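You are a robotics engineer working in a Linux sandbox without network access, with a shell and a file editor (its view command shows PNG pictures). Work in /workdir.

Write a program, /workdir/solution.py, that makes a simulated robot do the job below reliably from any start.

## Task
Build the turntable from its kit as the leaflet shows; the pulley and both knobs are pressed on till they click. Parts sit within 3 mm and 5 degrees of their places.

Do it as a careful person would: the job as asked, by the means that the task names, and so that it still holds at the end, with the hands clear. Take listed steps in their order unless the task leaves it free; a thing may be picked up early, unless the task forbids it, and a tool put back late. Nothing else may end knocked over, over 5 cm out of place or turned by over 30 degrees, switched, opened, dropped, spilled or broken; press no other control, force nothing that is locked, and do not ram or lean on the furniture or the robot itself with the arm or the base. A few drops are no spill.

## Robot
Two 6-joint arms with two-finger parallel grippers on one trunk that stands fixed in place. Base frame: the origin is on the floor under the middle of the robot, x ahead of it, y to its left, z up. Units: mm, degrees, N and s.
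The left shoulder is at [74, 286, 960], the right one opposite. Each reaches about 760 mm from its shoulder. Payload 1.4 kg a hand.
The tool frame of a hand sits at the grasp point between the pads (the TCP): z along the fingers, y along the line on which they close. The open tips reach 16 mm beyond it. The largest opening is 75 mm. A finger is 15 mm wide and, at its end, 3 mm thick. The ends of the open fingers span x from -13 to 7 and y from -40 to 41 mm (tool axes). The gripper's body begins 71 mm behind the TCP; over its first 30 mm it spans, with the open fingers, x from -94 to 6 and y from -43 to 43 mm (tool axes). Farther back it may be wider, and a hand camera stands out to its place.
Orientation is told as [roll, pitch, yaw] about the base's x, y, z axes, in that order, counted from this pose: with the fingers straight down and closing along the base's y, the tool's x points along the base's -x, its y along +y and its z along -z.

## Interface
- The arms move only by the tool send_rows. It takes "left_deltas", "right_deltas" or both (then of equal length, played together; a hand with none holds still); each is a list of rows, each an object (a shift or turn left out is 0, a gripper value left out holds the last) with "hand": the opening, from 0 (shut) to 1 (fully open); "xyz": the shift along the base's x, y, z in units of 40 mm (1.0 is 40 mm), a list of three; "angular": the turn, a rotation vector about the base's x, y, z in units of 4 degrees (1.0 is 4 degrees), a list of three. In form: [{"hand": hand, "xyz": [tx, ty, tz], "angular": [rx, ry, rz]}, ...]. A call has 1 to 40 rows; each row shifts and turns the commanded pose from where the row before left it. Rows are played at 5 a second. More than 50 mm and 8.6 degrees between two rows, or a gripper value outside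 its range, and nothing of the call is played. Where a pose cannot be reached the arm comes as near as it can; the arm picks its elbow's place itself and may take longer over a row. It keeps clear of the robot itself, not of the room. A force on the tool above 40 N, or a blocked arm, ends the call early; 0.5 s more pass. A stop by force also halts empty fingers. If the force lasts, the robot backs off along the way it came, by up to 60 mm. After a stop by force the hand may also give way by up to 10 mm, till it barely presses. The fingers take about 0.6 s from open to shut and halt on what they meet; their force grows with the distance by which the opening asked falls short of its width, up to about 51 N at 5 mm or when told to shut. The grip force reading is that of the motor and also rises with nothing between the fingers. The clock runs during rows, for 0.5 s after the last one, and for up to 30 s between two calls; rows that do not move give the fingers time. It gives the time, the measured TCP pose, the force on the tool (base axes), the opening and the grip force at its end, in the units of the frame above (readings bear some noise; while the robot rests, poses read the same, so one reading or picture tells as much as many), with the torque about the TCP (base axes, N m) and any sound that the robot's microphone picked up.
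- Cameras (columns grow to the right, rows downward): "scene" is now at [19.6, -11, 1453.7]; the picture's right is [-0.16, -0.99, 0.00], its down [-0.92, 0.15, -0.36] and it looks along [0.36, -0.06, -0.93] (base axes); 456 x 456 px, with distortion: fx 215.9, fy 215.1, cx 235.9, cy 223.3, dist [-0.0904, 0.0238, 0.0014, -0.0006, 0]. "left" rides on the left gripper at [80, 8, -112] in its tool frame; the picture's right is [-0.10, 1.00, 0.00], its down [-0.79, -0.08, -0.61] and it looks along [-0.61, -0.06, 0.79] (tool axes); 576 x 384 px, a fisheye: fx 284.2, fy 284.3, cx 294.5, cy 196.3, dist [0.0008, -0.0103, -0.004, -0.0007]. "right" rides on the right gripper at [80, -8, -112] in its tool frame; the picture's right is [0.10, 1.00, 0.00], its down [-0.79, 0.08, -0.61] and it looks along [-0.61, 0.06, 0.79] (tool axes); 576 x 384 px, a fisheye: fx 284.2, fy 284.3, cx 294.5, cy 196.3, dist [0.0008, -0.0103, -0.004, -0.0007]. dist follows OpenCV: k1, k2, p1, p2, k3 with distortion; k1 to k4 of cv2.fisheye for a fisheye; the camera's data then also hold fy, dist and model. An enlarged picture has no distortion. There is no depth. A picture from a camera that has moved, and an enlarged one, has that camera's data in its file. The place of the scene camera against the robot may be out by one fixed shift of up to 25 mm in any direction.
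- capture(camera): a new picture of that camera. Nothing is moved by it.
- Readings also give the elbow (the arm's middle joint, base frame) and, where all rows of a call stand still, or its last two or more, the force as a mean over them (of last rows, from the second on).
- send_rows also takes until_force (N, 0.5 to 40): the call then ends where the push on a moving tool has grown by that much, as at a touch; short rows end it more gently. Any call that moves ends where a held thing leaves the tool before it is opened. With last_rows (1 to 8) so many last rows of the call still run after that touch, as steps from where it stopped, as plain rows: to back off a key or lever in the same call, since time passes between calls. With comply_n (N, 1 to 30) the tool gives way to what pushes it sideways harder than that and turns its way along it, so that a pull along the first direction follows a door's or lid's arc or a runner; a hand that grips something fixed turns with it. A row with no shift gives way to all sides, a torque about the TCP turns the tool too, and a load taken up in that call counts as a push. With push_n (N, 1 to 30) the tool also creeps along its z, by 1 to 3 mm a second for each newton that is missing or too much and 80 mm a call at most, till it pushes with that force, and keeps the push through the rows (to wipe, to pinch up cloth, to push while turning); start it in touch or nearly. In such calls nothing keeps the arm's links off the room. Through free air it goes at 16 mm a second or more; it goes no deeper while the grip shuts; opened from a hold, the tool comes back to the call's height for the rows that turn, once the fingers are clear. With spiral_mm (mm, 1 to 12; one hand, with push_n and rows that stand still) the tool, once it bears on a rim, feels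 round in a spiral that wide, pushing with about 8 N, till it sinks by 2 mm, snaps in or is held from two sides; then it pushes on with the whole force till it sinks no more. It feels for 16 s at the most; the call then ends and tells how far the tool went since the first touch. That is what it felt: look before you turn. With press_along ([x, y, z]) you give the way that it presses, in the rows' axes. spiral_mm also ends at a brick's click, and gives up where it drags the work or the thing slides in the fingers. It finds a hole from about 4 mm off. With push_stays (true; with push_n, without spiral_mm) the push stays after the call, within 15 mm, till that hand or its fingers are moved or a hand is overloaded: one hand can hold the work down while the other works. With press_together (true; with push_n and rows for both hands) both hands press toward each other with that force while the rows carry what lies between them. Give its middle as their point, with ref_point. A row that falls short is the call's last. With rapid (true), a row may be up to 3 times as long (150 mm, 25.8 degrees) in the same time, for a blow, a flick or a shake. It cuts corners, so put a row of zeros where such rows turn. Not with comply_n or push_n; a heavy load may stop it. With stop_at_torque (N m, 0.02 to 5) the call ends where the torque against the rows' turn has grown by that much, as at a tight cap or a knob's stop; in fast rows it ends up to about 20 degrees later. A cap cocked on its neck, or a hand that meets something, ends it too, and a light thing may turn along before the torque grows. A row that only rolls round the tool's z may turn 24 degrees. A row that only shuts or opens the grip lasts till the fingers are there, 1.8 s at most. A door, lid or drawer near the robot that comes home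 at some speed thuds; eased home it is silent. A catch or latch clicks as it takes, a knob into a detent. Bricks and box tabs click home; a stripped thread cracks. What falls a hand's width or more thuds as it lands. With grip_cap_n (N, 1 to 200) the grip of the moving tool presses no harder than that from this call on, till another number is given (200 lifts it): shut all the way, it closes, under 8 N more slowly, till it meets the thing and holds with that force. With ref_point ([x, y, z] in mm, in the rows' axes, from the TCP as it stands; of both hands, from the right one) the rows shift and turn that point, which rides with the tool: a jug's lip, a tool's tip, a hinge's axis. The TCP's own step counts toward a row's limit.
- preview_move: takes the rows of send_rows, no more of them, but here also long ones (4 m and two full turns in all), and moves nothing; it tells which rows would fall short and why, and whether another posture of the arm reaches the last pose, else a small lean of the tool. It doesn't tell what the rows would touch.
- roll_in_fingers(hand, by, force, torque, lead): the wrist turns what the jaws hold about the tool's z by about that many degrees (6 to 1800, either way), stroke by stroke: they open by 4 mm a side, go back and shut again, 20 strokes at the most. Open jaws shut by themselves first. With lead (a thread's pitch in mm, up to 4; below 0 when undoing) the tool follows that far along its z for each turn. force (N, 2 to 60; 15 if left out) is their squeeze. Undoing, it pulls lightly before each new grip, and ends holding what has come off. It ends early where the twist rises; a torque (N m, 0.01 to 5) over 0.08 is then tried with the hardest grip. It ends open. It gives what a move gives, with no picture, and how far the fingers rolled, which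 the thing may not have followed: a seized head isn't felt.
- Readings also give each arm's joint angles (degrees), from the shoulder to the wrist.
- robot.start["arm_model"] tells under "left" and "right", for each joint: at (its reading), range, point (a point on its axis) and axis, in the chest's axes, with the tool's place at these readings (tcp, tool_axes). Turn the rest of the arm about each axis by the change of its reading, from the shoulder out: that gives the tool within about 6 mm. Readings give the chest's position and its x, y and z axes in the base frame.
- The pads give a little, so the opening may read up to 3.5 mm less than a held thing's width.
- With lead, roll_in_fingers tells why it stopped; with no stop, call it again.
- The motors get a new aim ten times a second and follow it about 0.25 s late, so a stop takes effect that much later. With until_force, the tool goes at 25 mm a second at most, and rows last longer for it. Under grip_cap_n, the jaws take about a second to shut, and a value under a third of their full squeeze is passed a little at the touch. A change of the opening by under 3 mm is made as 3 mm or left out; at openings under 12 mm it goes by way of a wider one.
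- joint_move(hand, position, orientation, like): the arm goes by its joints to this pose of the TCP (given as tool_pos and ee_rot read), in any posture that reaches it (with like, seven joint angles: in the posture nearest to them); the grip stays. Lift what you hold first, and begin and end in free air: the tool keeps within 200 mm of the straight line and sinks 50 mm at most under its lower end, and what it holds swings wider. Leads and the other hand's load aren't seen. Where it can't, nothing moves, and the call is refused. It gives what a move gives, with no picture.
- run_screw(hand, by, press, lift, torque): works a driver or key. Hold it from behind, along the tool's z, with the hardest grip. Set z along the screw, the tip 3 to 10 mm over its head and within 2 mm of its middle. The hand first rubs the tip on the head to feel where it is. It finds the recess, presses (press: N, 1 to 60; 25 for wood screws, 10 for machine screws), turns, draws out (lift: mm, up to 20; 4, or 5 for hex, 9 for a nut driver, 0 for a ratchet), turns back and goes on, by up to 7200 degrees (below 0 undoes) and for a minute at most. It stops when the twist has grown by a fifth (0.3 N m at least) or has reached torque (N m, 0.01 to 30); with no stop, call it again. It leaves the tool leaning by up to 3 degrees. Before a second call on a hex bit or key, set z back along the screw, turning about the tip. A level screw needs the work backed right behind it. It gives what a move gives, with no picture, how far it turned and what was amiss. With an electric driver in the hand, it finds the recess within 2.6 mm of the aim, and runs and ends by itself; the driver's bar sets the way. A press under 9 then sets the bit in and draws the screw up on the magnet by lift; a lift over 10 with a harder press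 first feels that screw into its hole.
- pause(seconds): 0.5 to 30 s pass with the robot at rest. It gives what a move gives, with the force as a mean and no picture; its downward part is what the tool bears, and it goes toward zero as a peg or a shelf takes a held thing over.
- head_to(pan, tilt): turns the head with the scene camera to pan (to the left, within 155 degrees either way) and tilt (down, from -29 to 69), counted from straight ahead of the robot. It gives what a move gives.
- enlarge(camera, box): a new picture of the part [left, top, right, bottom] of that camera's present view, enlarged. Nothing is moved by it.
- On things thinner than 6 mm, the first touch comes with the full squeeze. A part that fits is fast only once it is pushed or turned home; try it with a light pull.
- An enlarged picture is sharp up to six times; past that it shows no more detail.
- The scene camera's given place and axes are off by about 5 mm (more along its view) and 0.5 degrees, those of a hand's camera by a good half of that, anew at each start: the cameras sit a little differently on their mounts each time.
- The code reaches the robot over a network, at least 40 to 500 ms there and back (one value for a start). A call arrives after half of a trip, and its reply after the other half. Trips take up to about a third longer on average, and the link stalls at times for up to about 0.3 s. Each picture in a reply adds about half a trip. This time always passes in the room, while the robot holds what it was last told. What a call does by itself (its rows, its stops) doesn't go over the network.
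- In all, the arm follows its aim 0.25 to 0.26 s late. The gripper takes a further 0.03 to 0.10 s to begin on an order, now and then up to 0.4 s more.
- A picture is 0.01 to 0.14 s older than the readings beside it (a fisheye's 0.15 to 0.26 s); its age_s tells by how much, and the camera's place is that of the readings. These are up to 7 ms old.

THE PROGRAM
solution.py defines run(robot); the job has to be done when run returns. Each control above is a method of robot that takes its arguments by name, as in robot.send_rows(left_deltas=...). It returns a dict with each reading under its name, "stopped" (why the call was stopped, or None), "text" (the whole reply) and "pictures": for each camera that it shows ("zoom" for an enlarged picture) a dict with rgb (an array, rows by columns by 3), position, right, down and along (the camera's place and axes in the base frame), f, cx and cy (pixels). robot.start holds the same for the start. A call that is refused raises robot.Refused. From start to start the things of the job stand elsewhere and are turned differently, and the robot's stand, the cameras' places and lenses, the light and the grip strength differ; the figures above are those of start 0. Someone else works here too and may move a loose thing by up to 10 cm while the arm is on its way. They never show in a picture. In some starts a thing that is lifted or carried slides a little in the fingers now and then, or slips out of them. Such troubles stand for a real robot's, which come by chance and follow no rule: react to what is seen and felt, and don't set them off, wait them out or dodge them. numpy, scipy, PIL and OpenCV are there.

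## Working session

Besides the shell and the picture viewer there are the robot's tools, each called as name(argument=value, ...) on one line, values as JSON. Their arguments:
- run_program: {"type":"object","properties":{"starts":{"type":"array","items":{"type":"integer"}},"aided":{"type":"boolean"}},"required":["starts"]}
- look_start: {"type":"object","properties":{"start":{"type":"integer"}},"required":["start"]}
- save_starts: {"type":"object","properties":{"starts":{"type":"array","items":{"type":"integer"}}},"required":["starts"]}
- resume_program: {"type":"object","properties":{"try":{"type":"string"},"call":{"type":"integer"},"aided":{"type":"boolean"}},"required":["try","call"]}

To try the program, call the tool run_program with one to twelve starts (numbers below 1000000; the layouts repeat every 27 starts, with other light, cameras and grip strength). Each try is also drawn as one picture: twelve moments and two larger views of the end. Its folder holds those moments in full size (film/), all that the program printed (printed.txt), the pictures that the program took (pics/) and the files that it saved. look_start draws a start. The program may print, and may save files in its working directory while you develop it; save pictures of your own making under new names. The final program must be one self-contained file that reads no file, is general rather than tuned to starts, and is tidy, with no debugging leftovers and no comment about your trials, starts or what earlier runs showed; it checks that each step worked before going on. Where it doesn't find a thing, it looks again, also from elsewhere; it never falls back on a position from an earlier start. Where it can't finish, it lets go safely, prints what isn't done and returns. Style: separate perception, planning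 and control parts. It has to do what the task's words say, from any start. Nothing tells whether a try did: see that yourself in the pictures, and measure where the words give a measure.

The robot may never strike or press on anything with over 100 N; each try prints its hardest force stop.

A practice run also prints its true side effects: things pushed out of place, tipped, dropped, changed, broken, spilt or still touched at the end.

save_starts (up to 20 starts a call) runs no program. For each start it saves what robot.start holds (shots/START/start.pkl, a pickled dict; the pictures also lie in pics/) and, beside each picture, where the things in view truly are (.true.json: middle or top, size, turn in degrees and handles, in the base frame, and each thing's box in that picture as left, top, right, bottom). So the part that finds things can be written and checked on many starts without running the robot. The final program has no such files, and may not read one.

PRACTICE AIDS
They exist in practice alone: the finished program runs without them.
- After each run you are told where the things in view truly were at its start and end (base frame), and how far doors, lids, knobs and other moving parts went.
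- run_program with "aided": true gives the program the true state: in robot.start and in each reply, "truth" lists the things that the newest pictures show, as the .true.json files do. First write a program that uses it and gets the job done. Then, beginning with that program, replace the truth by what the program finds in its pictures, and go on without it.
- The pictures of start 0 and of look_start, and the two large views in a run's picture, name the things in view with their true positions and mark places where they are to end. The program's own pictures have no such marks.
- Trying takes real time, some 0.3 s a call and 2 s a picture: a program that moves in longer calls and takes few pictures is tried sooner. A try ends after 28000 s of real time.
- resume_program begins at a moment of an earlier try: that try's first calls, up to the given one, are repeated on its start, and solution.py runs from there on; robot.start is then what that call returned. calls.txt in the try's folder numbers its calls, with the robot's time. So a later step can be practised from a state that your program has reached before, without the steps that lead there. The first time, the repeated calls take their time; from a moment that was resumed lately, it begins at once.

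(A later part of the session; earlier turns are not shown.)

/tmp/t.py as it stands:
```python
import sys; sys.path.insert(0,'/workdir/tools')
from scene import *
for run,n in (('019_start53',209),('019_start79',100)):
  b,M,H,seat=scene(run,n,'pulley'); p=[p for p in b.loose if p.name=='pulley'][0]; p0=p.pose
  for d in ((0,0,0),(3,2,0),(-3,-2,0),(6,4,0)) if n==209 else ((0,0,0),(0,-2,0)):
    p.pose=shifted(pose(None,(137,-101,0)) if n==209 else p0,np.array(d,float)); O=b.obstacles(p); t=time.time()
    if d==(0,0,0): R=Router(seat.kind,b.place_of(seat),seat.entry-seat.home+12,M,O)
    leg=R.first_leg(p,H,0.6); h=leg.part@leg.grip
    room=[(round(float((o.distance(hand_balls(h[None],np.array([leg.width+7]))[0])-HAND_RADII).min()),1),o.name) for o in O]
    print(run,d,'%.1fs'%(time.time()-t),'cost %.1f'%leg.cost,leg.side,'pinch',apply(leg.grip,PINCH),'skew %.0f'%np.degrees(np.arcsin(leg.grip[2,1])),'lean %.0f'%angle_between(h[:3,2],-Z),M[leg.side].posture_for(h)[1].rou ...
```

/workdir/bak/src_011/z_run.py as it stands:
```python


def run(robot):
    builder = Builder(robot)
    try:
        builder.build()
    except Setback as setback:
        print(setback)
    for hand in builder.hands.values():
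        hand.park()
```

```bash
cd /workdir && ls && wc -l src/* && ls /tmp/e.py /tmp/t.py 2>&1; cat src/i_plan.py
```

```text
bak
exp
layouts
pics
runs
shots
solution.py
src
start0
tools
v
   107 src/a_geometry.py
   140 src/b_camera.py
   196 src/c_shapes.py
   127 src/d_kit.py
   181 src/e_fit.py
   200 src/f_arm.py
   319 src/g_find.py
   310 src/h_eyes.py
   352 src/i_plan.py
   134 src/j_control.py
   240 src/k_hand.py
   177 src/l_job.py
     4 src/z_run.py
  2487 total
/tmp/e.py
/tmp/t.py


# ============================================================================
# Planning: grips, routes and paths
# ============================================================================

# Where the pads may sit on a part: its width there, the place, the span of the gripped faces, the heights of the
# pads, the bearings of the hand, and a cost. The tone arm's hub turns in the fingers unless taken by its flats.
Hold = namedtuple("Hold", "width place span heights bearings cost", defaults=[[0], 0])
HOLDS = {
    "bearing": [Hold(32, (0, 0), (18, 30), (24, 27, 28.5, 30))],
    "motor": [Hold(32, (0, 0), (0, 30), (16, 24, 27, 28.5, 30))],
    "spindle": [Hold(7, (0, 0), (25, 64), (36, 44, 52, 58))],
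    "pulley": [Hold(16, (0, 0), (0, 17), (9, 11, 13))],
    "knob": [Hold(24, (0, 0), (0, 16), (9, 11, 13))],
    "idler": [Hold(32, (0, 0), (0, 11), (6, 9, 10, 11.5))],
    "platter": [Hold(12, (x, 0), (0, 14), (10, 12), (0, 180), 0.04 * x) for x in (28, 38, 50)],
    "mat": [Hold(38, (0, 0), (3, 15), (12.5, 14, 15))],
    "rest": [Hold(14, (0, 0), (18, 56), (38, 50)), Hold(22, (0, 0), (18, 68), (38, 50, 60), [90])],
    "pillar": [Hold(28, (0, 0), (18, 52), (23, 31, 39, 47)), Hold(16, (0, 0), (0, 16), [10])],
    "tone arm": [Hold(24, (0, 0), (0, 18), (10, 12.5, 17), (68, 112, 248, 292)),
                 Hold(24, (0, 0), (0, 18), (12.5, 17), (52, 90, 128, 232, 270, 308), 6),
                 Hold(9, (0, -42), (0, 18), (9.5, 11.5), (90, 270), 3)],
    "weight": [Hold(30, (0, 0), (8, 26), (18, 20, 22)), Hold(48, (0, 0), (0, 8), [5])],
    "ring": [Hold(26, (0, 0), (0, 14), (8, 10, 12))],
}
PINCH = np.array([0.0, 0.0, 9.5])       # the middle of the pads, in the hand's frame
LEAST_OPENING = 10.0                    # beyond a part's width
RIGHTS_ITSELF = {"knob": 30, "ring": 30, "idler": 30, "weight": 30, "pulley": 20, "motor": 18, "bearing": 10}
STOP_COST = 6.0
LIFT = 25.0
HOVER = 12.0
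STRAY, CLEARANCE = 0.35, 18.0           # how far a hand may get off its path: as a share of its way, and at most
ABOVE_PARTS = 105.0                     # the height at which an empty hand passes over any loose part

Grips = namedtuple("Grips", "poses widths costs")
Leg = namedtuple("Leg", "cost side part grip width")


@cache
def grips_for(kind):
    """Poses of the hand in a part's frame. Thin parts that lie are taken with the very tips."""
    pitches = list(range(-70, 76, 5))
    if SHAPES[kind].radius < 60 and kind not in TWO_SIDED:
        pitches += [sign * pitch for sign in (1, -1) for pitch in (*range(80, 180, 10), 125, 135, 145)]
    grips = []
    for width, place, (low, high), heights, bearings, penalty in HOLDS[kind]:
        for height, bearing, pitch in product(heights, bearings, pitches):
            rotation = turn(Z, bearing) @ turn(Y, -pitch) @ FINGERS_DOWN
            for inset in (0, 3) if width <= 16 and kind not in SYMMETRY and 30 <= abs(pitch) <= 150 else (0,):
                point = np.array([*place, height if abs(pitch) <= 90 else low + high - height], float)
                point -= inset * np.sign(pitch) * turn(Z, bearing)[:, 0]
                cost = penalty + 0.3 * max(0, height + 6 - high) + 0.02 * height + 0.3 * inset
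                grips.append((pose(rotation, point - rotation @ PINCH), width, cost))
    return Grips(*(np.array(column, float) for column in zip(*grips)))


@cache
def equal_turns(step):
    return np.array([pose(turn(Z, yaw)) for yaw in range(0, 360, step)])


def hand_balls(hands, gaps):
    local = HAND_BALLS + np.multiply.outer(np.multiply.outer(gaps, HAND_SIDES / 2), Y)
    return local @ np.swapaxes(hands[..., :3, :3], -1, -2) + hands[..., None, :3, 3]


def distances(centres, reach, obstacles):
    """For each solid of the obstacles, the balls that come within their reach of it, and how near."""
    rows, balls = (index.ravel() for index in np.indices(centres.shape[:2]))
    centres = centres.reshape(-1, 3)
    for thing in obstacles:
        skin, near = apply(thing.pose, thing.shape.skin), np.arange(len(centres))
        for axis in (2, 1, 0):
            low, high = skin[:, axis].min(), skin[:, axis].max()
            near = near[np.abs(centres[near, axis] - (low + high) / 2) < (high - low) / 2 + reach[balls[near]]]
        local = apply(inverse(thing.pose), centres[near])
        for solid in thing.shape.solids if len(near) else ():
            yield rows[near], balls[near], solid.distance(local)


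def crowding(hands, gaps, obstacles, strict=1.0):
    """The cost of hand poses for coming near things; the farther from the tips, the more room is wanted."""
    margins = 1.4 + 0.04 * np.linalg.norm(HAND_BALLS - (0, 0, 15), axis=1)
    total = np.zeros(len(hands))
    for rows, balls, distance in distances(hand_balls(hands, gaps), HAND_RADII + 4 * margins, obstacles):
        room = np.full(len(hands), np.inf)
        np.minimum.at(room, rows, (distance - HAND_RADII[balls]) / margins[balls])
        cost = 8 * np.exp(-1.8 * np.abs(room)) + 60 * np.maximum(0.9 * strict - room, 0)
        total += np.where(room > 0.3 * strict, cost, np.inf)
    return total


def straining(model, hands, stroke, strict=1.0):
    """The cost of hand poses, and of rising from them, for coming near the end of the arm's reach."""
    posture, spare = model.posture_for(hands)
    spare = np.minimum(spare, model.posture_for(shifted(hands, stroke * Z))[1])
    cost = 8 * np.exp(-np.abs(spare) / 2.8) + 8 * np.maximum(4 * strict - spare, 0) + (posture[..., 5] / 180) ** 2
    return np.where(spare > 1.5 * strict, cost, np.inf)


def opening_for(hand, width, obstacles, most):
    """The widest opening for which there is room."""
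    gaps = np.linspace(min(width + most, FULL_GAP), width + 7, 8)
    costs = np.minimum(crowding(np.array([hand] * len(gaps)), gaps, obstacles, 0), 99)
    return gaps[np.argmax(costs <= min(costs[-1], 50) + 0.25)] if costs[-1] < 99 else gaps[-1]


class Router:
    """Plans how a part gets to its seat: by which hand and grip, and by way of which stops on the board.

    Tables of costs run over places of the part, hands, grips and the turns that leave the part the same.
    """

    def __init__(self, kind, goal, stroke, models, obstacles, failed=()):
        self.kind, self.stroke, self.models, self.obstacles, self.failed = kind, stroke, models, obstacles, failed
        self.shape, self.grips = SHAPES[kind], grips_for(kind)
        self.turns = equal_turns(SYMMETRY.get(kind, 10))
        self.goals = goal @ equal_turns(15)[:6 if kind == "platter" else 1]
        self.goal_costs = np.minimum(np.arange(len(self.goals)), 1) * 4.0
        self.stops = []         # batches of places, their turns, and the cost of going on from each
        self.breadth = 0
        self.onward = self._cheapest(self._table(self.goals, self.turns, self.grips, stroke), self.goal_costs)

    def first_leg(self, part, hands, inertia):
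        """How to pick the part up where it is; the inertia is the cost of turning a hand from how it is now."""
        places = np.array([part.pose] + [upended(part).pose] * (self.kind in TWO_SIDED))
        table = self._table(places, self.turns, self.grips, LIFT)
        grips = self.turns[None] @ self.grips.poses[:, None]
        for k, side in enumerate(self.models):
            change = np.abs(places[:, None, None] @ grips - hands[side])[..., :3, :3].max((-1, -2))
            table[:, k] += inertia * np.minimum(1, 3 * change) ** 2
        while self._worth_more_stops((table + self.onward[..., None]).min()) and np.isfinite(table.min()):
            self._add_stops()
        totals = table + self.onward[..., None]
        place, side, grip, step = np.unravel_index(totals.argmin(), totals.shape)
        return Leg(totals.min(), list(self.models)[side], places[place], grips[grip, step], self.grips.widths[grip])

    def next_place(self, side, held, width, to_seat=True):
        """Where to take a part that is held so: its pose there, or None, and whether that is its seat."""
        grip = Grips(inverse(held)[None], np.array([width]), np.zeros(1))
        while True:
            best = (np.inf, None, False)
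            for places, turns, onward in [(self.goals, self.turns, self.goal_costs - 4)] * to_seat + self.stops:
                if self.kind not in SYMMETRY:
                    turns = turns @ pose(turn(Z, 90 - np.degrees(np.arctan2(held[1, 1], held[1, 0]))))
                seat = places is self.goals
                table = self._table(places, turns, grip, self.stroke if seat else LIFT, 0.4)
                totals = table[:, list(self.models).index(side), 0] + onward[:, None]
                if totals.min(initial=np.inf) < best[0]:
                    place, step = np.unravel_index(totals.argmin(), totals.shape)
                    best = (totals.min(), places[place] @ turns[step], seat)
            if not self._worth_more_stops(best[0]):
                return best[1:]
            self._add_stops()

    def _worth_more_stops(self, cost):
        return cost > 10 + 12 * self.breadth and self.breadth < 2

    def _table(self, places, turns, grips, stroke, strict=1.0):
        hands = places[:, None, None] @ turns[None, None] @ grips.poses[None, :, None]
        shape = hands.shape[:3]
        hands, grip = hands.reshape(-1, 4, 4), np.indices(shape)[1].ravel()
        costs = np.full((len(self.models), len(hands)), np.inf)
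        level = np.flatnonzero((hands[:, 2, 2] < -0.2) & (np.abs(hands[:, 2, 1]) < 0.65))
        for some in np.array_split(level, 1 + len(level) // 4000):
            costs[:, some] = [straining(model, hands[some], stroke, strict) for model in self.models.values()]
            some = some[np.isfinite(costs[:, some]).any(0)]
            lean = np.degrees(np.arccos(np.minimum(-hands[some, 2, 2], 1)))
            widths = grips.widths[grip[some]]
            room = np.maximum(crowding(hands[some], widths + LEAST_OPENING, self.obstacles, strict),
                              crowding(hands[some], widths, [t for t in self.obstacles if t is not TABLE], strict))
            costs[:, some] += room + (lean / 35) ** 2 + grips.costs[grip[some]] / 2
        if grips is self.grips:
            costs += self._grip_costs[:, grip] / 2
        return costs.reshape(-1, *shape).swapaxes(0, 1)

    @cached_property
    def _grip_costs(self):
        """For each hand, the cost of coming near the part itself, and of gripping it in a way that has failed."""
        room = crowding(self.grips.poses, self.grips.widths + LEAST_OPENING, [Thing(self.shape, np.eye(4))])
        costs = np.array([room] * len(self.models))
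        for leg in self.failed:
            unlike = np.linalg.norm(self.grips.poses[:, 2, :3] - leg.grip[2, :3], axis=1)
            costs[list(self.models).index(leg.side)] += 1 + 3 * np.exp(-(unlike / 0.3) ** 2)
        return costs

    @staticmethod
    def _cheapest(table, onward):
        return (table.min(-1) + onward[:, None, None]).min(0, initial=np.inf)

    def _add_stops(self):
        """Also think of setting the part down on the way: upright at first, then leaning or lying too."""
        self.breadth += 1
        spots = lattice(25 - BOARD_HALF, BOARD_HALF - 25, 41.2).reshape(-1, 3)
        batches = []
        for rotation, turns, penalty, falls_upright in self._attitudes():
            places = shifted(np.array([resting(self.shape, rotation)] * len(spots)), spots)
            if not falls_upright:
                free = self._free(places)
            table = self._table(places[free], turns, self.grips, LIFT).min(-1, keepdims=True)
            batches.append((places[free], turns, penalty, table, batches[0][3] if falls_upright else table))
        for _ in range(4):
            self.stops = [(places, turns, STOP_COST + penalty + (leaving[..., 0] + self.onward).min((1, 2)))
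                          for places, turns, penalty, _, leaving in batches]
            for batch, stop in zip(batches, self.stops):
                self.onward = np.minimum(self.onward, self._cheapest(batch[3], stop[2]))

    def _attitudes(self):
        """Ways to set the part down: its rotation, equal turns, a penalty, and whether it then falls upright."""
        if self.kind in SYMMETRY:
            yaws = range(0, SYMMETRY[self.kind], 30)
            ways = [(turn(Z, yaw), self.turns, 0, False) for yaw in yaws]
        else:
            ways = [(np.eye(3), equal_turns(20), 3 * (self.kind == "spindle"), False)]
        if self.breadth > 1 and self.shape.radius < 60:
            headings = [turn(Z, yaw) for yaw in range(0, 360, 30)]
            leans = [share * RIGHTS_ITSELF[self.kind] for share in (0.5, 1) if self.kind in RIGHTS_ITSELF]
            ways += [(heading @ turn(Y, lean), equal_turns(180), 1 + k, True)
                     for k, lean in enumerate(leans) for heading in headings]
            if self.kind != "idler":
                lying = turn(Y, LYING_TILT.get(self.kind, 90))
                ways += [(heading @ lying, equal_turns(180), 2, False) for heading in headings]
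        return ways

    def _free(self, places):
        """Which places leave room round the part, well within the board."""
        hulls = self.shape.hull @ places[0, :3, :3].T + places[:, None, :3, 3]
        free = (np.abs(hulls[..., :2]) < BOARD_HALF - 6).all((1, 2))
        others = [thing for thing in self.obstacles if thing is not TABLE]
        for rows, _, distance in distances(hulls, np.full(hulls.shape[1], 14), others):
            free[rows[distance < 14]] = False
        return free


def eased(count):
    return (1 - np.cos(np.pi * np.arange(1, count + 1) / count)) / 2


def straight(start, goal, pace=30.0):
    """Hand poses along a straight line, one for each row."""
    rows = max(norm((goal - start)[:3, 3]) / pace, angle_of(goal @ inverse(start)) / 7)
    return [between(start, goal, share) for share in eased(int(1.6 * rows) + 1)]


def swing(model, start, goal, pace=40.0):
    """Hand poses along which the joints turn evenly."""
    a, b = (model.posture_for(hand)[0] for hand in (start, goal))
    probe = model.hand_at(np.linspace(a, b, 11))
    rows = 10 * max(max(norm((q - p)[:3, 3]) / pace, angle_of(q @ inverse(p)) / 7.5) for p, q in zip(probe, probe[1:]))
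    return list(model.hand_at(a + np.outer(eased(int(1.6 * rows) + 1), b - a)))


def raised(model, hand, rise):
    """The hand's pose that much higher, and drawn in as far as the arm's reach demands."""
    out = unit((hand[:3, 3] - model.root) * (1, 1, 0))
    shifts = np.outer(sorted(range(-200, 100, 4), key=abs), out) + rise * Z
    spare = model.posture_for(shifted(np.array([hand] * len(shifts)), shifts))[1]
    return shifted(hand, shifts[np.argmax(np.minimum(spare, np.clip(model.posture_for(hand)[1], 2, 4) - 0.01))])


class Pathfinder:
    """Plans ways that keep a hand, open so wide, and the points of its load clear of the obstacles."""

    def __init__(self, model, gap, load, obstacles):
        self.model, self.gap, self.load, self.obstacles = model, gap, load, obstacles
        self.radii = np.concatenate([HAND_RADII, np.zeros(len(load))])

    def across(self, start, goal):
        """The hand's poses on the lowest way up and across to a pose from which it can go down to the goal."""
        model = self.model
        far = norm((goal - start)[:2, 3]) > 50
        lowest = max(start[2, 3], goal[2, 3], ABOVE_PARTS if far and not len(self.load) else 0)
        best = (np.inf, None)
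        for tucked, rise in product((False, True), range(0, 211, 15)):
            marks = [raised(model, hand, lowest + rise - hand[2, 3]) for hand in (start, goal)]
            if tucked:
                marks[1:1] = [drawn_in(model, hand) for hand in marks]
            path = straight(start, marks[0])
            for a, b in zip(marks, marks[1:]):
                path += swing(model, a, b)
            hands = model.hand_at(model.posture_for(np.array([start] + path + straight(marks[-1], goal)))[0])
            lack = self._lack(hands, len(path))
            if lack < 0.7 * best[0]:
                best = (lack, list(hands[1:len(path) + 1]))
                Pathfinder.lack = self.lacks.max(); Pathfinder.info = (tucked, rise, self.centres[np.unravel_index(self.lacks.argmax(), self.lacks.shape)])  # DEV
            if lack < 1:
                break
        return best[1]

    def next_stop(self, hand, top, goal, daring):
        """How far a hand that is now at a pose may go from the top toward the goal without a new look."""
        hands = np.array([between(top, goal, share) for share in np.linspace(0, 1, 30)])
        way = np.linalg.norm((hands - hand)[:, :3, 3], axis=1) + 2 * angle_of(goal @ inverse(hand))
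        tight = np.flatnonzero(self._room(self._centres(hands)).min(1) + daring < np.minimum(STRAY * way, CLEARANCE))
        return hands[max(tight[0] - 1, 0)] if len(tight) else goal

    def _lack(self, hands, top):
        """How badly a path lacks room. Little is needed right over its start, and from its top on over its end."""
        centres = np.repeat(self._centres(hands), 2, 0)
        centres = (centres[1:] + centres[:-1]) / 2
        aside, short = (np.linalg.norm((centres - centres[k])[..., :2], axis=-1) for k in (0, -1))
        aside[2 * top + 1:] = np.minimum(aside, short)[2 * top + 1:]
        lacks = (np.minimum(0.5 * aside - 1, CLEARANCE) - self._room(centres)) * (aside > 1)
        self.lacks, self.centres = lacks, centres  # DEV
        return (lacks.max(1, initial=0) ** 3).sum()

    def _centres(self, hands):
        return np.concatenate([hand_balls(hands, self.gap), [apply(hand, self.load) for hand in hands]], 1)

    def _room(self, centres):
        room = np.full(centres.shape[:2], CLEARANCE)
        for rows, balls, distance in distances(centres, self.radii + CLEARANCE, self.obstacles):
            room[rows, balls] = np.minimum(room[rows, balls], distance - self.radii[balls])
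        return room


def drawn_in(model, hand):
    """An easy pose with the fingers down, at the bearing and the height of the given one."""
    bearing = turn(Z, model.posture_for(hand)[0][0])
    return pose(bearing @ FINGERS_DOWN, (*(model.root + 380 * bearing[:, 0])[:2], hand[2, 3]))


def spots_to_search(bench, eye, radius):
    """The middles of patches that cover the table, first those that are hidden from the eye or in doubt."""
    spots = lattice(*TABLE_AREA, 12, 6).reshape(-1, 3)
    spots[bench.plinth.distance(spots + 20 * Z) < 0, 2] += DECK_Z
    things = [thing for thing in bench.things()[1:] if thing is not bench.leaflet]
    clear = np.min([thing.distance(spots + 3 * Z) for thing in things], 0) > 7
    spots = spots[clear & ~bench.leaflet.hides(eye, spots, 0)]
    weights = 0.02 + np.any([thing.hides(eye, spots, 3) for thing in things], 0)
    for thing in bench.refuted:
        weights += np.linalg.norm(spots - thing.middle, axis=1) < 25
    near = np.linalg.norm((spots[:, None] - spots[::3])[..., :2], axis=-1) < radius
    while (weights @ near).max() > 0.6:
        patch = near[:, (weights @ near).argmax()]
        yield (spots[patch & (weights > 0)].min(0) + spots[patch & (weights > 0)].max(0)) / 2
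        weights[patch] = 0


def lookout(model, mount, spot, obstacles):
    """The cost and the pose of a hand high up whose camera looks steeply down on a spot, past the fingers."""
    low, high = JOINT_LIMITS.T * (0.6, 0.9, 1, 0.9, 0.4, 0.9) + np.outer((18, -10), np.arange(6) == 2)
    hands = model.hand_at(np.random.default_rng(0).uniform(low, high, (150000, 6)))
    hands = hands[(np.abs(hands[:, 2, 3] - 190) < 50) & (hands[:, 2, 2] < -0.6)]
    cameras = hands @ mount
    sights = spot - cameras[:, :3, 3]
    aimed = (unit(sights) * (cameras[:, :3, :3] @ turn(X, 20)[:, 2])).sum(1)
    costs = 400 * (1 - aimed) + 12 * unit(sights)[:, 2] + np.abs(np.linalg.norm(sights, axis=1) - 330) / 40
    best = np.argsort(costs)[:300]
    costs = costs[best] + 5 * crowding(hands[best], np.full(len(best), FULL_GAP), obstacles, 3)
    return costs.min(), hands[best[costs.argmin()]]
```

```bash
cd /workdir && cat src/j_control.py src/k_hand.py
```

```text
# ============================================================================
# Control: the link to the robot, and one arm
# ============================================================================

ROW_SHIFT, ROW_TURN = 40.0, 4.0
STILL = {"xyz": [0.0] * 3, "angular": [0.0] * 3}


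class Setback(Exception):
    """A step didn't work out; it may be tried again after a new look."""


class Slip(Setback):
    """The held part has left the fingers."""


class Link:
    """The robot's controls. It listens for clicks, and makes a setback of a refusal."""

    def __init__(self, robot):
        self.robot, self.start, self.clicked = robot, robot.start, False

    def __getattr__(self, control):
        def call(**arguments):
            try:
                reply = getattr(self.robot, control)(**arguments)
            except self.robot.Refused as refusal:
                raise Setback(f"{control} was refused: {refusal}") from None
            self.clicked |= any(sound in str(reply.get("heard")) for sound in ("snap", "click"))
            return reply
        return call


class Arm:
    """Moves one hand to poses in the world, and keeps track of what it holds."""

    def __init__(self, robot, side):
        self.robot, self.side = robot, side
        self.model = ArmModel(np.add(robot.start["chest position"], ARM_ROOTS[side]))
        self.part = self.width = None
        self.held = self.gripped = None     # the part's pose in the hand: now, and when it was gripped
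        self._note(robot.start)
        self.aim = self.read        # the reading at which the arm would come to rest in free air

    @property
    def posture(self):
        return self.model.kinematics.posture(self.read)

    @property
    def hand(self):
        return self.model.hand_at(self.posture)

    def has_slid(self, held):
        """Whether the part now sits in the fingers otherwise than that."""
        return norm(apply(self.held @ inverse(held), PINCH) - PINCH) > 3 or angle_of(self.held @ inverse(held)) > 4

    def follow(self, path, gap=None, touching=False):
        """Go through hand poses as far as they are within reach; the fingers narrow before, or widen after."""
        rows, last, postures = [], self.aim, self.model.posture_for(np.array(path))[0]
        reached = np.linalg.norm((self.model.hand_at(postures) - path)[:, :3, 3], axis=1) < 5
        for aim in self.model.kinematics.tool(postures)[np.logical_and.accumulate(reached)]:
            shift, spin = (aim - last)[:3, 3], np.degrees(turn_vector(aim[:3, :3] @ last[:3, :3].T))
            count = int(max(norm(shift) / 48, norm(spin) / 8.4)) + 1
            rows += [{"xyz": (shift / ROW_SHIFT / count).tolist(), "angular": (spin / ROW_TURN / count).tolist()}] * count
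            last = aim
        if gap is not None and abs(gap - self.gap) > 3:
            rows.insert(0 if gap < self.gap else len(rows), {**STILL, "hand": float(gap / FULL_GAP)})
        if self._play(rows + [STILL]) and not touching:
            self.aim = between(self.aim, self.read, 0.4 if norm((self.aim - self.read)[:3, 3]) < 8 else 0.9)
        if self.stopped and not touching:
            raise Setback(f"the {self.side} hand ran into something")

    def go(self, goal, pace=30.0, stir=0.0, **options):
        """Go straight to a pose, and there once round a level circle with the radius of the stir."""
        start = self.model.hand_at(self.model.kinematics.posture(self.aim))
        circle = [shifted(goal, stir * turn(Z, angle)[:, 0]) for angle in range(0, 361, 45) if stir]
        self.follow(straight(start, goal, pace)[:-1] + circle + [goal], **options)

    def rise_to(self, height):
        """Go straight up at first, and then as the arm's reach allows."""
        start = self.hand
        clear = shifted(start, 20 * Z)
        if self.model.posture_for(clear)[1] <= 0:
            clear = raised(self.model, start, 20)
        top = raised(self.model, clear, max(height - clear[2, 3], 5))
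        self.follow(straight(start, clear, 10) + straight(clear, top, 20))

    def ease_off(self):
        self.go(self.hand, 6, touching=True)

    def grip(self, part, grip, width):
        self._play([{**STILL, "hand": 0.0}, STILL, STILL])
        if not width - 4.5 < self.gap < width + 2.5:
            self.let_go(max(self.gap, width) + LEAST_OPENING)
            raise Setback(f"the fingers didn't close on the {part.name}")
        held = inverse(self.hand) @ part.pose
        self.held = self.gripped = shifted(held, -apply(held @ grip, PINCH)[1] * Y)
        self.part, self.width = part, width

    def let_go(self, gap):
        self.part = None
        self._play([{**STILL, "hand": float(min(gap / FULL_GAP, 1))}, STILL, STILL])

    def _play(self, rows):
        """Send rows and keep track of the aim; returns whether all of them were played."""
        for first in range(0, len(rows), 40):
            some, force = rows[first:first + 40], self.force
            reply = self.robot.send_rows(**{f"{self.side}_deltas": some})
            self._note(reply)
            short = re.search(r"out of reach.*?row (\d+)", reply["text"])
            for row in some[:int(short[1])] if short else some:
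                motion = np.concatenate([ROW_SHIFT * np.array(row["xyz"]), ROW_TURN * np.array(row["angular"])])
                self.aim = twist(motion, self.aim[:3, 3]) @ self.aim
            self.model.travel(sum(40 * norm(row["xyz"]) + 12 * norm(row["angular"]) for row in some), norm(self.force - force))
            if self.stopped:
                self._note({**self.robot.pause(seconds=1), "stopped": self.stopped})
                self.aim = self.read
            if self.part and self.gap < 2.5:
                name, self.part = self.part.name, None
                raise Slip(f"the {name} slipped out of the fingers")
            if self.stopped or short:
                return False
        return True

    def _note(self, reply):
        turned = Rotation.from_euler("xyz", reply[f"{self.side}_ee_rot"], degrees=True).as_matrix()
        self.read = pose(turned @ FINGERS_DOWN, reply[f"{self.side}_tool_pos"])
        self.gap = float(reply[f"{self.side}_finger_gap"])
        self.force = np.array(reply[f"{self.side}_wrist_force"], float)
        self.stopped = reply.get("stopped")
        if self.part:
            self.part.pose = self.hand @ self.held


# ============================================================================
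# Control: what a hand can do
# ============================================================================

OFF_AXIS = 4.0      # a part that is seen this far off the axis of its seat isn't on it


class Hand:
    """An arm with its camera."""

    PARKED = np.array([55.0, 5, 96, 79, 0, 55])

    def __init__(self, robot, side, bench):
        self.robot, self.bench, self.arm = robot, bench, Arm(robot, side)
        self.camera = HandCamera(robot, self.arm, bench)
        self.model = self.arm.model
        self.outward = np.sign(ARM_ROOTS[side][1])
        self.calibrated = False
        self.picked = None      # the hand's pose at its last grip, and the level on which the part then rested

    def travel(self, goal, gap=None):
        """Go to a pose. Where room gets short on the way down, stop and see where the hand truly is."""
        arm = self.arm
        load = apply(arm.held, arm.part.shape.hull) if arm.part else np.zeros((0, 3))
        finder = Pathfinder(self.model, min(arm.gap, gap or FULL_GAP), load, self.bench.obstacles(arm.part))
        path = finder.across(arm.hand, goal)
        for daring in range(2, 12):
            stop = finder.next_stop(arm.hand, path[-1], goal, daring)
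            arm.follow(path + straight(path[-1], stop, 20), gap if stop is goal or not gap else finder.gap)
            if stop is goal:
                break
            path = [stop]
            self.locate()
        if norm((arm.hand - goal)[:3, 3]) > 15:
            raise Setback(f"the {arm.side} hand didn't get where it was to go")

    def locate(self):
        """See where the hand truly is. Where that fails, the arm has to be tied to the board anew."""
        if self.camera.locate() < LOCATED and self.calibrated:
            self.calibrated = False
            raise Setback(f"the {self.arm.side} camera has lost the board")

    def park(self):
        """Take the arm aside, out of the scene camera's view and the other arm's way."""
        goal = self.model.hand_at(self.PARKED * (self.outward, 1, 1, 1, 1, self.outward))
        if norm((self.arm.hand - goal)[:3, 3]) < 20:
            return
        if self.bench.trunk:
            self.travel(goal)
        else:
            self.arm.follow(swing(self.model, self.arm.hand, goal))

    def withdraw(self):
        """Get the hand clear of whatever it is at."""
        arm = self.arm
        if not arm.part and arm.gap < 10:
            arm.let_go(arm.gap + 14)
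        bottom = arm.part.bottom if arm.part else arm.hand[2, 3] - 17
        if bottom < ABOVE_PARTS:
            arm.rise_to(arm.hand[2, 3] + min(ABOVE_PARTS - bottom, 55))

    def calibrate(self):
        """Learn the camera's and the arm's errors from high over the board."""
        for bearing in (-20, 0, -35):
            self.model.forget()
            scores = []
            for doubt, lean, roll, reach in ((4, 14, 0, 430), (1, 22, 50, 440), (0, 18, -50, 400)):
                heading = turn(Z, self.outward * (bearing + roll / 4))
                rotation = heading @ turn(Y, -lean) @ turn(Z, -self.outward * roll) @ FINGERS_DOWN
                self.travel(pose(rotation, (*(self.model.root + reach * heading[:, 0])[:2], 170)), FULL_GAP)
                if doubt:
                    self.camera.calibrate(doubt)
                scores.append(self.camera.locate(12000))
            self.calibrated = min(scores) > 0.33
            if self.calibrated:
                return
        raise Setback(f"the {self.arm.side} camera can't make out the board")

    def approach(self, part, leg):
        """Go over a part and look at it closely; returns whether it is there."""
        goal = part.pose @ leg.grip
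        self.travel(raised(self.model, goal, max(35, part.top + 30 - goal[2, 3])), self._opening(part, leg))
        self.locate()
        return self.camera.inspect(part)

    def pick(self, part, leg):
        arm = self.arm
        self.travel(shifted(part.pose @ leg.grip, HOVER * Z), self._opening(part, leg))
        for step in range(6):
            self.locate()
            if not (self.camera.track(part) or self.camera.is_hidden(part)):
                raise Setback(f"the {part.name} is no longer where it was")
            if step == 5 or norm((part.pose @ leg.grip - arm.hand)[:3, 3]) < 1.1 + 0.15 * step:
                break
            arm.go(part.pose @ leg.grip, 6)
        arm.grip(part, leg.grip, leg.width)
        self.picked = arm.hand, part.bottom
        arm.go(shifted(arm.hand, LIFT * Z), 8)
        self._check_load()

    def former_place(self):
        """Where the held part can be put back, however it has shifted: the hand goes as it did to pick it."""
        hand, level = self.picked
        part = Thing(self.arm.part.shape, hand @ self.arm.held)
        return shifted(part.pose, max(level - part.bottom, 0) * Z)

    def carry(self, where):
        self.travel(where @ inverse(self.arm.held))
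        self._look_at_load()

    def set_down(self, where):
        """Lower the held part onto the board and let go of it; returns whether it is then seen there."""
        arm, part = self.arm, self.arm.part
        arm.go(shifted(where, 3 * Z) @ inverse(arm.held), 5)
        self._look_at_load()
        for excess in (1.5, 3.5):
            if self._lower(where, where[2, 3] - excess) < where[2, 3] + 0.8:
                break
        self.release(part)
        self.locate()
        part.seen_from = self.camera.wide.eye
        return self.camera.inspect(part)

    def release(self, part):
        arm = self.arm
        arm.ease_off()
        arm.let_go(opening_for(arm.hand, arm.width, self.bench.obstacles(part), 16))
        arm.rise_to(part.top + 26)

    def insert(self, seat, where, beyond):
        """Try to bring the held part into its seat, turned as given; where that fails, it is lifted off again.

        It is aimed that far beyond where the camera sees the seat.
        """
        arm, part = self.arm, self.arm.part
        self.robot.clicked = False
        home = self.camera.find_seat(seat)
        if home is None:
            raise Setback("the plinth is no longer where it was")
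        away = unit((home[:3, 3] - self.camera.wide.eye) * (1, 1, 0))
        home = shifted(home @ inverse(self.bench.place_of(seat)) @ where, beyond * away)
        above = shifted(home, (seat.entry - seat.home + 2.5) * Z)
        if self._line_up(above) and self._engage(seat, home) and self._slide_home(seat, home):
            return True
        arm.ease_off()
        arm.go(shifted(arm.hand, max(seat.entry + 8 - part.bottom, 5) * Z), 5, touching=True)
        return False

    def check_fit(self, part, where, leeway):
        """Whether a part that was let go is seen to sit as given; None if that can't be told."""
        scores = []
        for _ in range(2):
            part.pose = where
            self.locate()
            score, found = self.camera.measure_fitted(part)
            if score > 0.5:
                part.pose, miss = found.pose, (found.pose - where)[:3, 3]
                return norm(miss[:2]) < 5 and miss[2] < leeway and angle_of(part.pose @ inverse(where)) < 4.5
            scores.append(score)
            self.arm.rise_to(self.arm.hand[2, 3] + 35)
        return None if max(scores) > 0.25 else False

    def _opening(self, part, leg):
        return opening_for(part.pose @ leg.grip, leg.width, self.bench.obstacles(part), 28)

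    def _look_at_load(self):
        self.locate()
        return self.camera.measure_held()

    def _check_load(self):
        if not (self._look_at_load() or self._look_at_load()):
            raise Setback(f"the {self.arm.part.name} can't be made out in the fingers")

    def _line_up(self, where):
        """Bring the held part to a pose; returns whether it got near that without shifting in the fingers."""
        arm, held = self.arm, self.arm.held
        for step in range(4):
            arm.go(where @ inverse(arm.held), 5)
            self._check_load()
            miss, turned = norm(self._miss(where)), angle_of(arm.part.pose @ inverse(where))
            if arm.has_slid(held) or (miss < 0.8 + 0.2 * step and turned < 1):
                break
        return miss < 3 and turned < 3 and not arm.has_slid(held)

    def _miss(self, where):
        return (self.arm.part.pose - where)[:3, 3] * (1, 1, 0)

    def _lower(self, where, height, stir=0.0, look=True):
        """Aim the held part at a pose, but with its foot at the height; returns the height that it gets to."""
        arm = self.arm
        arm.go(shifted(where, (height - where[2, 3]) * Z) @ inverse(arm.held), 3, stir, touching=True)
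        if look:
            self._look_at_load()
        return arm.part.pose[2, 3]

    def _engage(self, seat, home):
        """Get the part onto its pin or into its hole. Where it meets the rim, it is slid along that."""
        arm, offset = self.arm, np.zeros(3)
        host_is_firm = seat.host != "tone arm"
        for stir in (0, 0, 0, 1.5, 2, 2.5) if host_is_firm else (0, 0):
            held, aim = arm.held, min(arm.part.pose[2, 3], seat.entry) - 5.5
            height = self._lower(shifted(home, offset), aim, stir)
            if height < seat.entry - (4 if height < aim + 3.2 else 6):
                return norm(self._miss(home)) < OFF_AXIS
            if norm(self._miss(home)) > 6 or norm((arm.held - held)[:3, 3]) > 2:
                break
            offset -= host_is_firm * self._miss(home)
        return False

    def _slide_home(self, seat, home):
        """Lower the part till it stops, and press it on from there; returns whether it is home."""
        arm, part = self.arm, self.arm.part
        shy = shifted(home, 2 * unit((home - self.bench.fitted[seat.passes].pose)[:3, 3] * (1, 1, 0))) if seat.passes else home
        heights = np.linspace(part.pose[2, 3], seat.home - 4.5, int((part.pose[2, 3] - seat.home) / 9) + 3)
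        for aim in heights[1:]:
            if self._lower(shy, aim, look=False) > aim + 4 or self.robot.clicked:
                break
        for force in (4, 8, 12, 15, None):
            self._look_at_load()
            rest = part.pose[2, 3] - seat.home
            if self.robot.clicked or norm(self._miss(home)) > 1.5 * OFF_AXIS or angle_of(part.pose @ inverse(home)) > 4.5:
                break
            if rest < (5 if seat.clicks else 0.8 + 0.09 * (force or 20)):
                return not seat.clicks or self._click(home)
            if force:
                self._press(shifted(shy, max(rest - 5, 0) * Z), force, 1.5)
        return self.robot.clicked

    def _press(self, where, force, stir=0.0):
        self.arm.go(self.model.pushing(where @ inverse(self.arm.held), where[:3, 3], force), 5, stir, touching=True)

    def _click(self, home):
        """Press harder and harder till the part clicks."""
        for force in range(6, 40, 4):
            if self.robot.clicked or self.arm.stopped or self.arm.force[2] > 34:
                break
            self._press(home, force)
        return self.robot.clicked
```

```bash
cd /workdir && cat src/l_job.py src/z_run.py; cat /tmp/t.py; cat tools/scene.py
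```

```text
# ============================================================================
# The job
# ============================================================================

class Builder:
    """Builds the turntable step by step, as the leaflet shows."""

    TRIES = 14          # for each part, counting stops on the way
    SEARCH_RADIUS = 85

    def __init__(self, robot):
        self.robot, self.bench = Link(robot), Bench()
        self.scene = SceneCamera(self.robot, self.bench)
        self.hands = {side: Hand(self.robot, side, self.bench) for side in ARM_ROOTS}
        self.router = None
        self.failed = []        # the legs that didn't work for the part in hand

    def build(self):
        """Fit the parts in their order, as far as that works, and get the hands clear."""
        for seat in BUILD_ORDER:
            if not self.fit(seat):
                break
            print(f"{seat.label}: fitted")
        for _ in range(3):
            try:
                self.clear_hands()
                break
            except Setback as setback:
                print(setback)
        left = [seat.label for seat in BUILD_ORDER if seat.label not in self.bench.fitted]
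        print("Not done: " + ", ".join(left) if left else "The turntable is built.")

    def fit(self, seat):
        in_doubt, spots = False, self.spots()
        self.bench.refuted, self.failed = [], []
        for _ in range(self.TRIES):
            try:
                if in_doubt or not self.loose(seat):
                    self.take_stock()
                    in_doubt = False
                if not (self.loose(seat) or self.search(seat, spots)):
                    print(f"{seat.label}: can't be found")
                    break
                if self.deliver(seat, *self.take(seat)):
                    return True
            except Setback as setback:
                print(f"{seat.label}: {setback}")
                in_doubt = True
        return False

    def loose(self, seat):
        return [part for part in self.bench.loose if part.name == seat.kind]

    def use(self, side):
        """That hand, with the other one out of its way."""
        for other in set(self.hands) - {side}:
            self.hands[other].park()
        return self.hands[side]

    def clear_hands(self):
        """Put down what is held, and take both arms aside."""
        for side, hand in self.hands.items():
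            if self.bench.trunk:
                hand.withdraw()
            if hand.arm.part:
                where = self.router.next_place(side, hand.arm.held, hand.arm.width, to_seat=False)[0]
                where = hand.former_place() if where is None else where
                hand.carry(shifted(where, HOVER * Z))
                hand.set_down(where)
            hand.park()

    def take_stock(self):
        """Look over the whole table; where needed, also tie the arms to what is seen."""
        self.clear_hands()
        if not any(self.scene.survey(pan) for pan in (0, 12, -12)):
            raise Setback("the plinth can't be found")
        if not self.bench.trunk:
            self.bench.trunk = Thing(TRUNK, self.scene.base @ pose(None, self.robot.start["chest position"]), "trunk")
        adrift = {side: hand for side, hand in self.hands.items() if not hand.calibrated}
        for hand in adrift.values():
            hand.model.base = self.scene.base
        for side, hand in adrift.items():
            self.use(side).calibrate()
            self.bench.trunk.pose[:2, 3] += (hand.model.root - apply(self.bench.trunk.pose, ARM_ROOTS[side]))[:2] / 2

    def spots(self):
        """Places to look at: twice over the table, the second time with an open mind."""
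        for _ in range(2):
            yield from spots_to_search(self.bench, self.scene.eye, self.SEARCH_RADIUS)
            self.bench.refuted = []

    def search(self, seat, spots):
        """Look at one spot after the other with the hands' cameras; returns whether a part for the seat turned up."""
        for spot in chain([part.middle * (1, 1, 0) for part in self.bench.lost if part.name == seat.kind], spots):
            ways = {side: lookout(hand.model, hand.camera.mount, spot, self.bench.obstacles())
                    for side, hand in self.hands.items()}
            side = min(ways, key=lambda name: ways[name][0])
            if np.isfinite(ways[side][0]):
                hand = self.use(side)
                hand.travel(ways[side][1])
                hand.camera.locate(4000)
                hand.camera.search(spot, self.SEARCH_RADIUS)
            if self.loose(seat):
                return True
        return False

    def take(self, seat):
        """Pick up the part that is easiest to bring to the seat; returns the hand that holds it, and its leg."""
        models = {side: hand.model for side, hand in self.hands.items()}
        routers = {part: Router(seat.kind, self.bench.place_of(seat), seat.entry - seat.home + HOVER, models,
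                                self.bench.obstacles(part), self.failed) for part in self.loose(seat)}

        def plan(choices, inertia):
            hands = {side: each.arm.hand for side, each in self.hands.items()}
            ways = [(choice, routers[choice].first_leg(choice, hands, inertia)) for choice in choices]
            choice, way = min(ways, key=lambda entry: entry[1].cost)
            if np.isinf(way.cost):
                self.bench.refute(choice)
                raise Setback(f"the {choice.name} can't be gripped where it seems to be")
            choice.pose = way.part
            return choice, way

        part, leg = plan(routers, 0.6)
        self.router = routers[part]
        for inertia in (1.5, 5, 15):
            hand = self.use(leg.side)
            if not hand.approach(part, leg):
                self.bench.refute(part)
                raise Setback(f"the {part.name} isn't where it was seen")
            leg = plan([part], inertia)[1]
            if hand.arm.side == leg.side and angle_of(leg.part @ leg.grip @ inverse(hand.arm.hand)) < 25:
                break
        hand = self.use(leg.side)
        try:
            hand.pick(part, leg)
        except Setback:
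            self.failed.append(leg)
            raise
        return hand, leg

    def deliver(self, seat, hand, leg):
        """Take the held part to its seat or to a stop on the way; returns whether it is fitted."""
        arm, part = hand.arm, hand.arm.part
        for beyond in (0, 0, 2.5, -2.5, 0):
            held = arm.held
            where, at_seat = self.router.next_place(arm.side, held, arm.width)
            where = hand.former_place() if where is None else where
            hand.carry(shifted(where, (HOVER + at_seat * (seat.entry - seat.home)) * Z))
            if arm.has_slid(held):
                continue
            if not at_seat:
                if not hand.set_down(where):
                    raise Setback(f"the {part.name} isn't where it was set down")
                return False
            try:
                if hand.insert(seat, where, beyond):
                    return self.accept(seat, hand, part, where)
            except Slip as slip:
                print(f"{seat.label}: {slip}")
                return self.accept(seat, hand, part, where)
        self.failed.append(leg)
        raise Setback(f"the {seat.label} doesn't go home")

    def accept(self, seat, hand, part, where):
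        """Let go of a part at its seat and look at it; returns whether it is fitted."""
        brought_home = hand.arm.part is part
        hand.release(part)
        sits = hand.check_fit(part, where, 5 if brought_home else 2.5)
        if not (self.robot.clicked if seat.clicks else brought_home if sits is None else sits):
            print(f"{seat.label}: doesn't sit right")
            return False
        part.pose = where
        self.bench.loose.remove(part)
        self.bench.fitted[seat.label] = part
        return True


def run(robot):
    Builder(robot).build()
import sys; sys.path.insert(0,'/workdir/tools')
from scene import *
for run,n in (('019_start53',209),('019_start79',100)):
  b,M,H,seat=scene(run,n,'pulley'); p=[p for p in b.loose if p.name=='pulley'][0]; p0=p.pose
  for d in ((0,0,0),(3,2,0),(-3,-2,0),(6,4,0)) if n==209 else ((0,0,0),(0,-2,0)):
    p.pose=shifted(pose(None,(137,-101,0)) if n==209 else p0,np.array(d,float)); O=b.obstacles(p); t=time.time()
    if d==(0,0,0): R=Router(seat.kind,b.place_of(seat),seat.entry-seat.home+12,M,O)
    leg=R.first_leg(p,H,0.6); h=leg.part@leg.grip
    room=[(round(float((o.distance(hand_balls(h[None],np.array([leg.width+7]))[0])-HAND_RADII).min()),1),o.name) for o in O]
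    print(run,d,'%.1fs'%(time.time()-t),'cost %.1f'%leg.cost,leg.side,'pinch',apply(leg.grip,PINCH),'skew %.0f'%np.degrees(np.arcsin(leg.grip[2,1])),'lean %.0f'%angle_between(h[:3,2],-Z),M[leg.side].posture_for(h)[1].round(1),sorted(room)[:3])
import sys; sys.path.insert(0,'/workdir/tools')
from lib import *
def scene(run,fit,label,B=None):
    """bench from the things and others of a locate fit"""
    log,F=pickle.load(open(f'/workdir/runs/{run}/log.pkl','rb'))
    f=[f for f in F if f['what']=='locate' and f['n']<=fit][-1]
    b=Bench(); fitted=[]
    for n,p in f['things']:
        if n=='plinth': b.plinth=Thing(PLINTH,p,n)
        elif n in SHAPES: fitted.append(Thing(SHAPES[n],p,n))
    for s,t in zip(BUILD_ORDER,fitted): b.fitted[s.label]=t
    for n,p in f['others']:
        if n=='leaflet': b.leaflet=Thing(LEAFLET,p,n)
        else: b.loose.append(Thing(SHAPES[n],p,n))
    B=B or {24:(535,50,759),25:(485,50,759),26:(535,100,759)}.get(int(run.split('start')[1])%27); B=B and np.array(B)
    if B is None: B=pickle.load(open('/workdir/layouts/%d.pkl'%(int(run.split('start')[1])%27),'rb'))[1]
    b.trunk=Thing(TRUNK,pose(None,(0,0,960)-B),'trunk')
    M={h:ArmModel(np.add((0,0,960),r)) for h,r in ARM_ROOTS.items()}
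    for m in M.values(): m.base=pose(None,-B)
    H={h:m.hand_at(Hand.PARKED*(np.sign(ARM_ROOTS[h][1]),1,1,1,1,np.sign(ARM_ROOTS[h][1]))) for h,m in M.items()}
    for s in BUILD_ORDER[len(fitted):]:
        if s.label==label: return b,M,H,s
        b.loose.remove([p for p in b.loose if p.name==s.kind][0]); b.fitted[s.label]=Thing(SHAPES[s.kind],b.place_of(s),s.kind)
def options(b,M,p,n=8,opening=10):
    G=grips_for(p.name); hands=(p.pose@equal_turns(5)[None]@G.poses[:,None]).reshape(-1,4,4); gi=np.repeat(np.arange(len(G.poses)),72)
    ok=(hands[:,2,2]<0); hands,gi=hands[ok],gi[ok]
    for side,m in M.items():
        sp=m.posture_for(hands)[1]; sp2=m.posture_for(shifted(hands,25*Z))[1]; k=np.flatnonzero(sp>-0.01)
        if not len(k): print(side,'none'); continue
        O=b.obstacles(p); room=np.full((len(O),len(k)),30.)
        for j,o in enumerate(O):
            for rows,balls,d in distances(hand_balls(hands[k],G.widths[gi[k]]+opening),HAND_RADII+30,[o]): np.minimum.at(room[j],rows,d-HAND_RADII[balls])
        r=room.min(0); merit=np.minimum(r,sp[k]*1.0)
        for i in np.argsort(-merit)[:n]:
            h=hands[k[i]]; print(side,'spare %.1f/%.1f room %.1f'%(sp[k[i]],sp2[k[i]],r[i]),O[room[:,i].argmin()].name,'lean %.0f'%angle_between(h[:3,2],-Z),'roll %.0f'%np.degrees(np.arcsin(h[2,1])),m.posture_for(h)[0].round(0))
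if __name__=='__main__':
    b,M,H,seat=scene(sys.argv[1],int(sys.argv[2]),sys.argv[3]); p=[p for p in b.loose if p.name==seat.kind][0]; print(seat.label,p.pose[:3,3],p.pose[:3,2],p.bottom); options(b,M,p,5)
```

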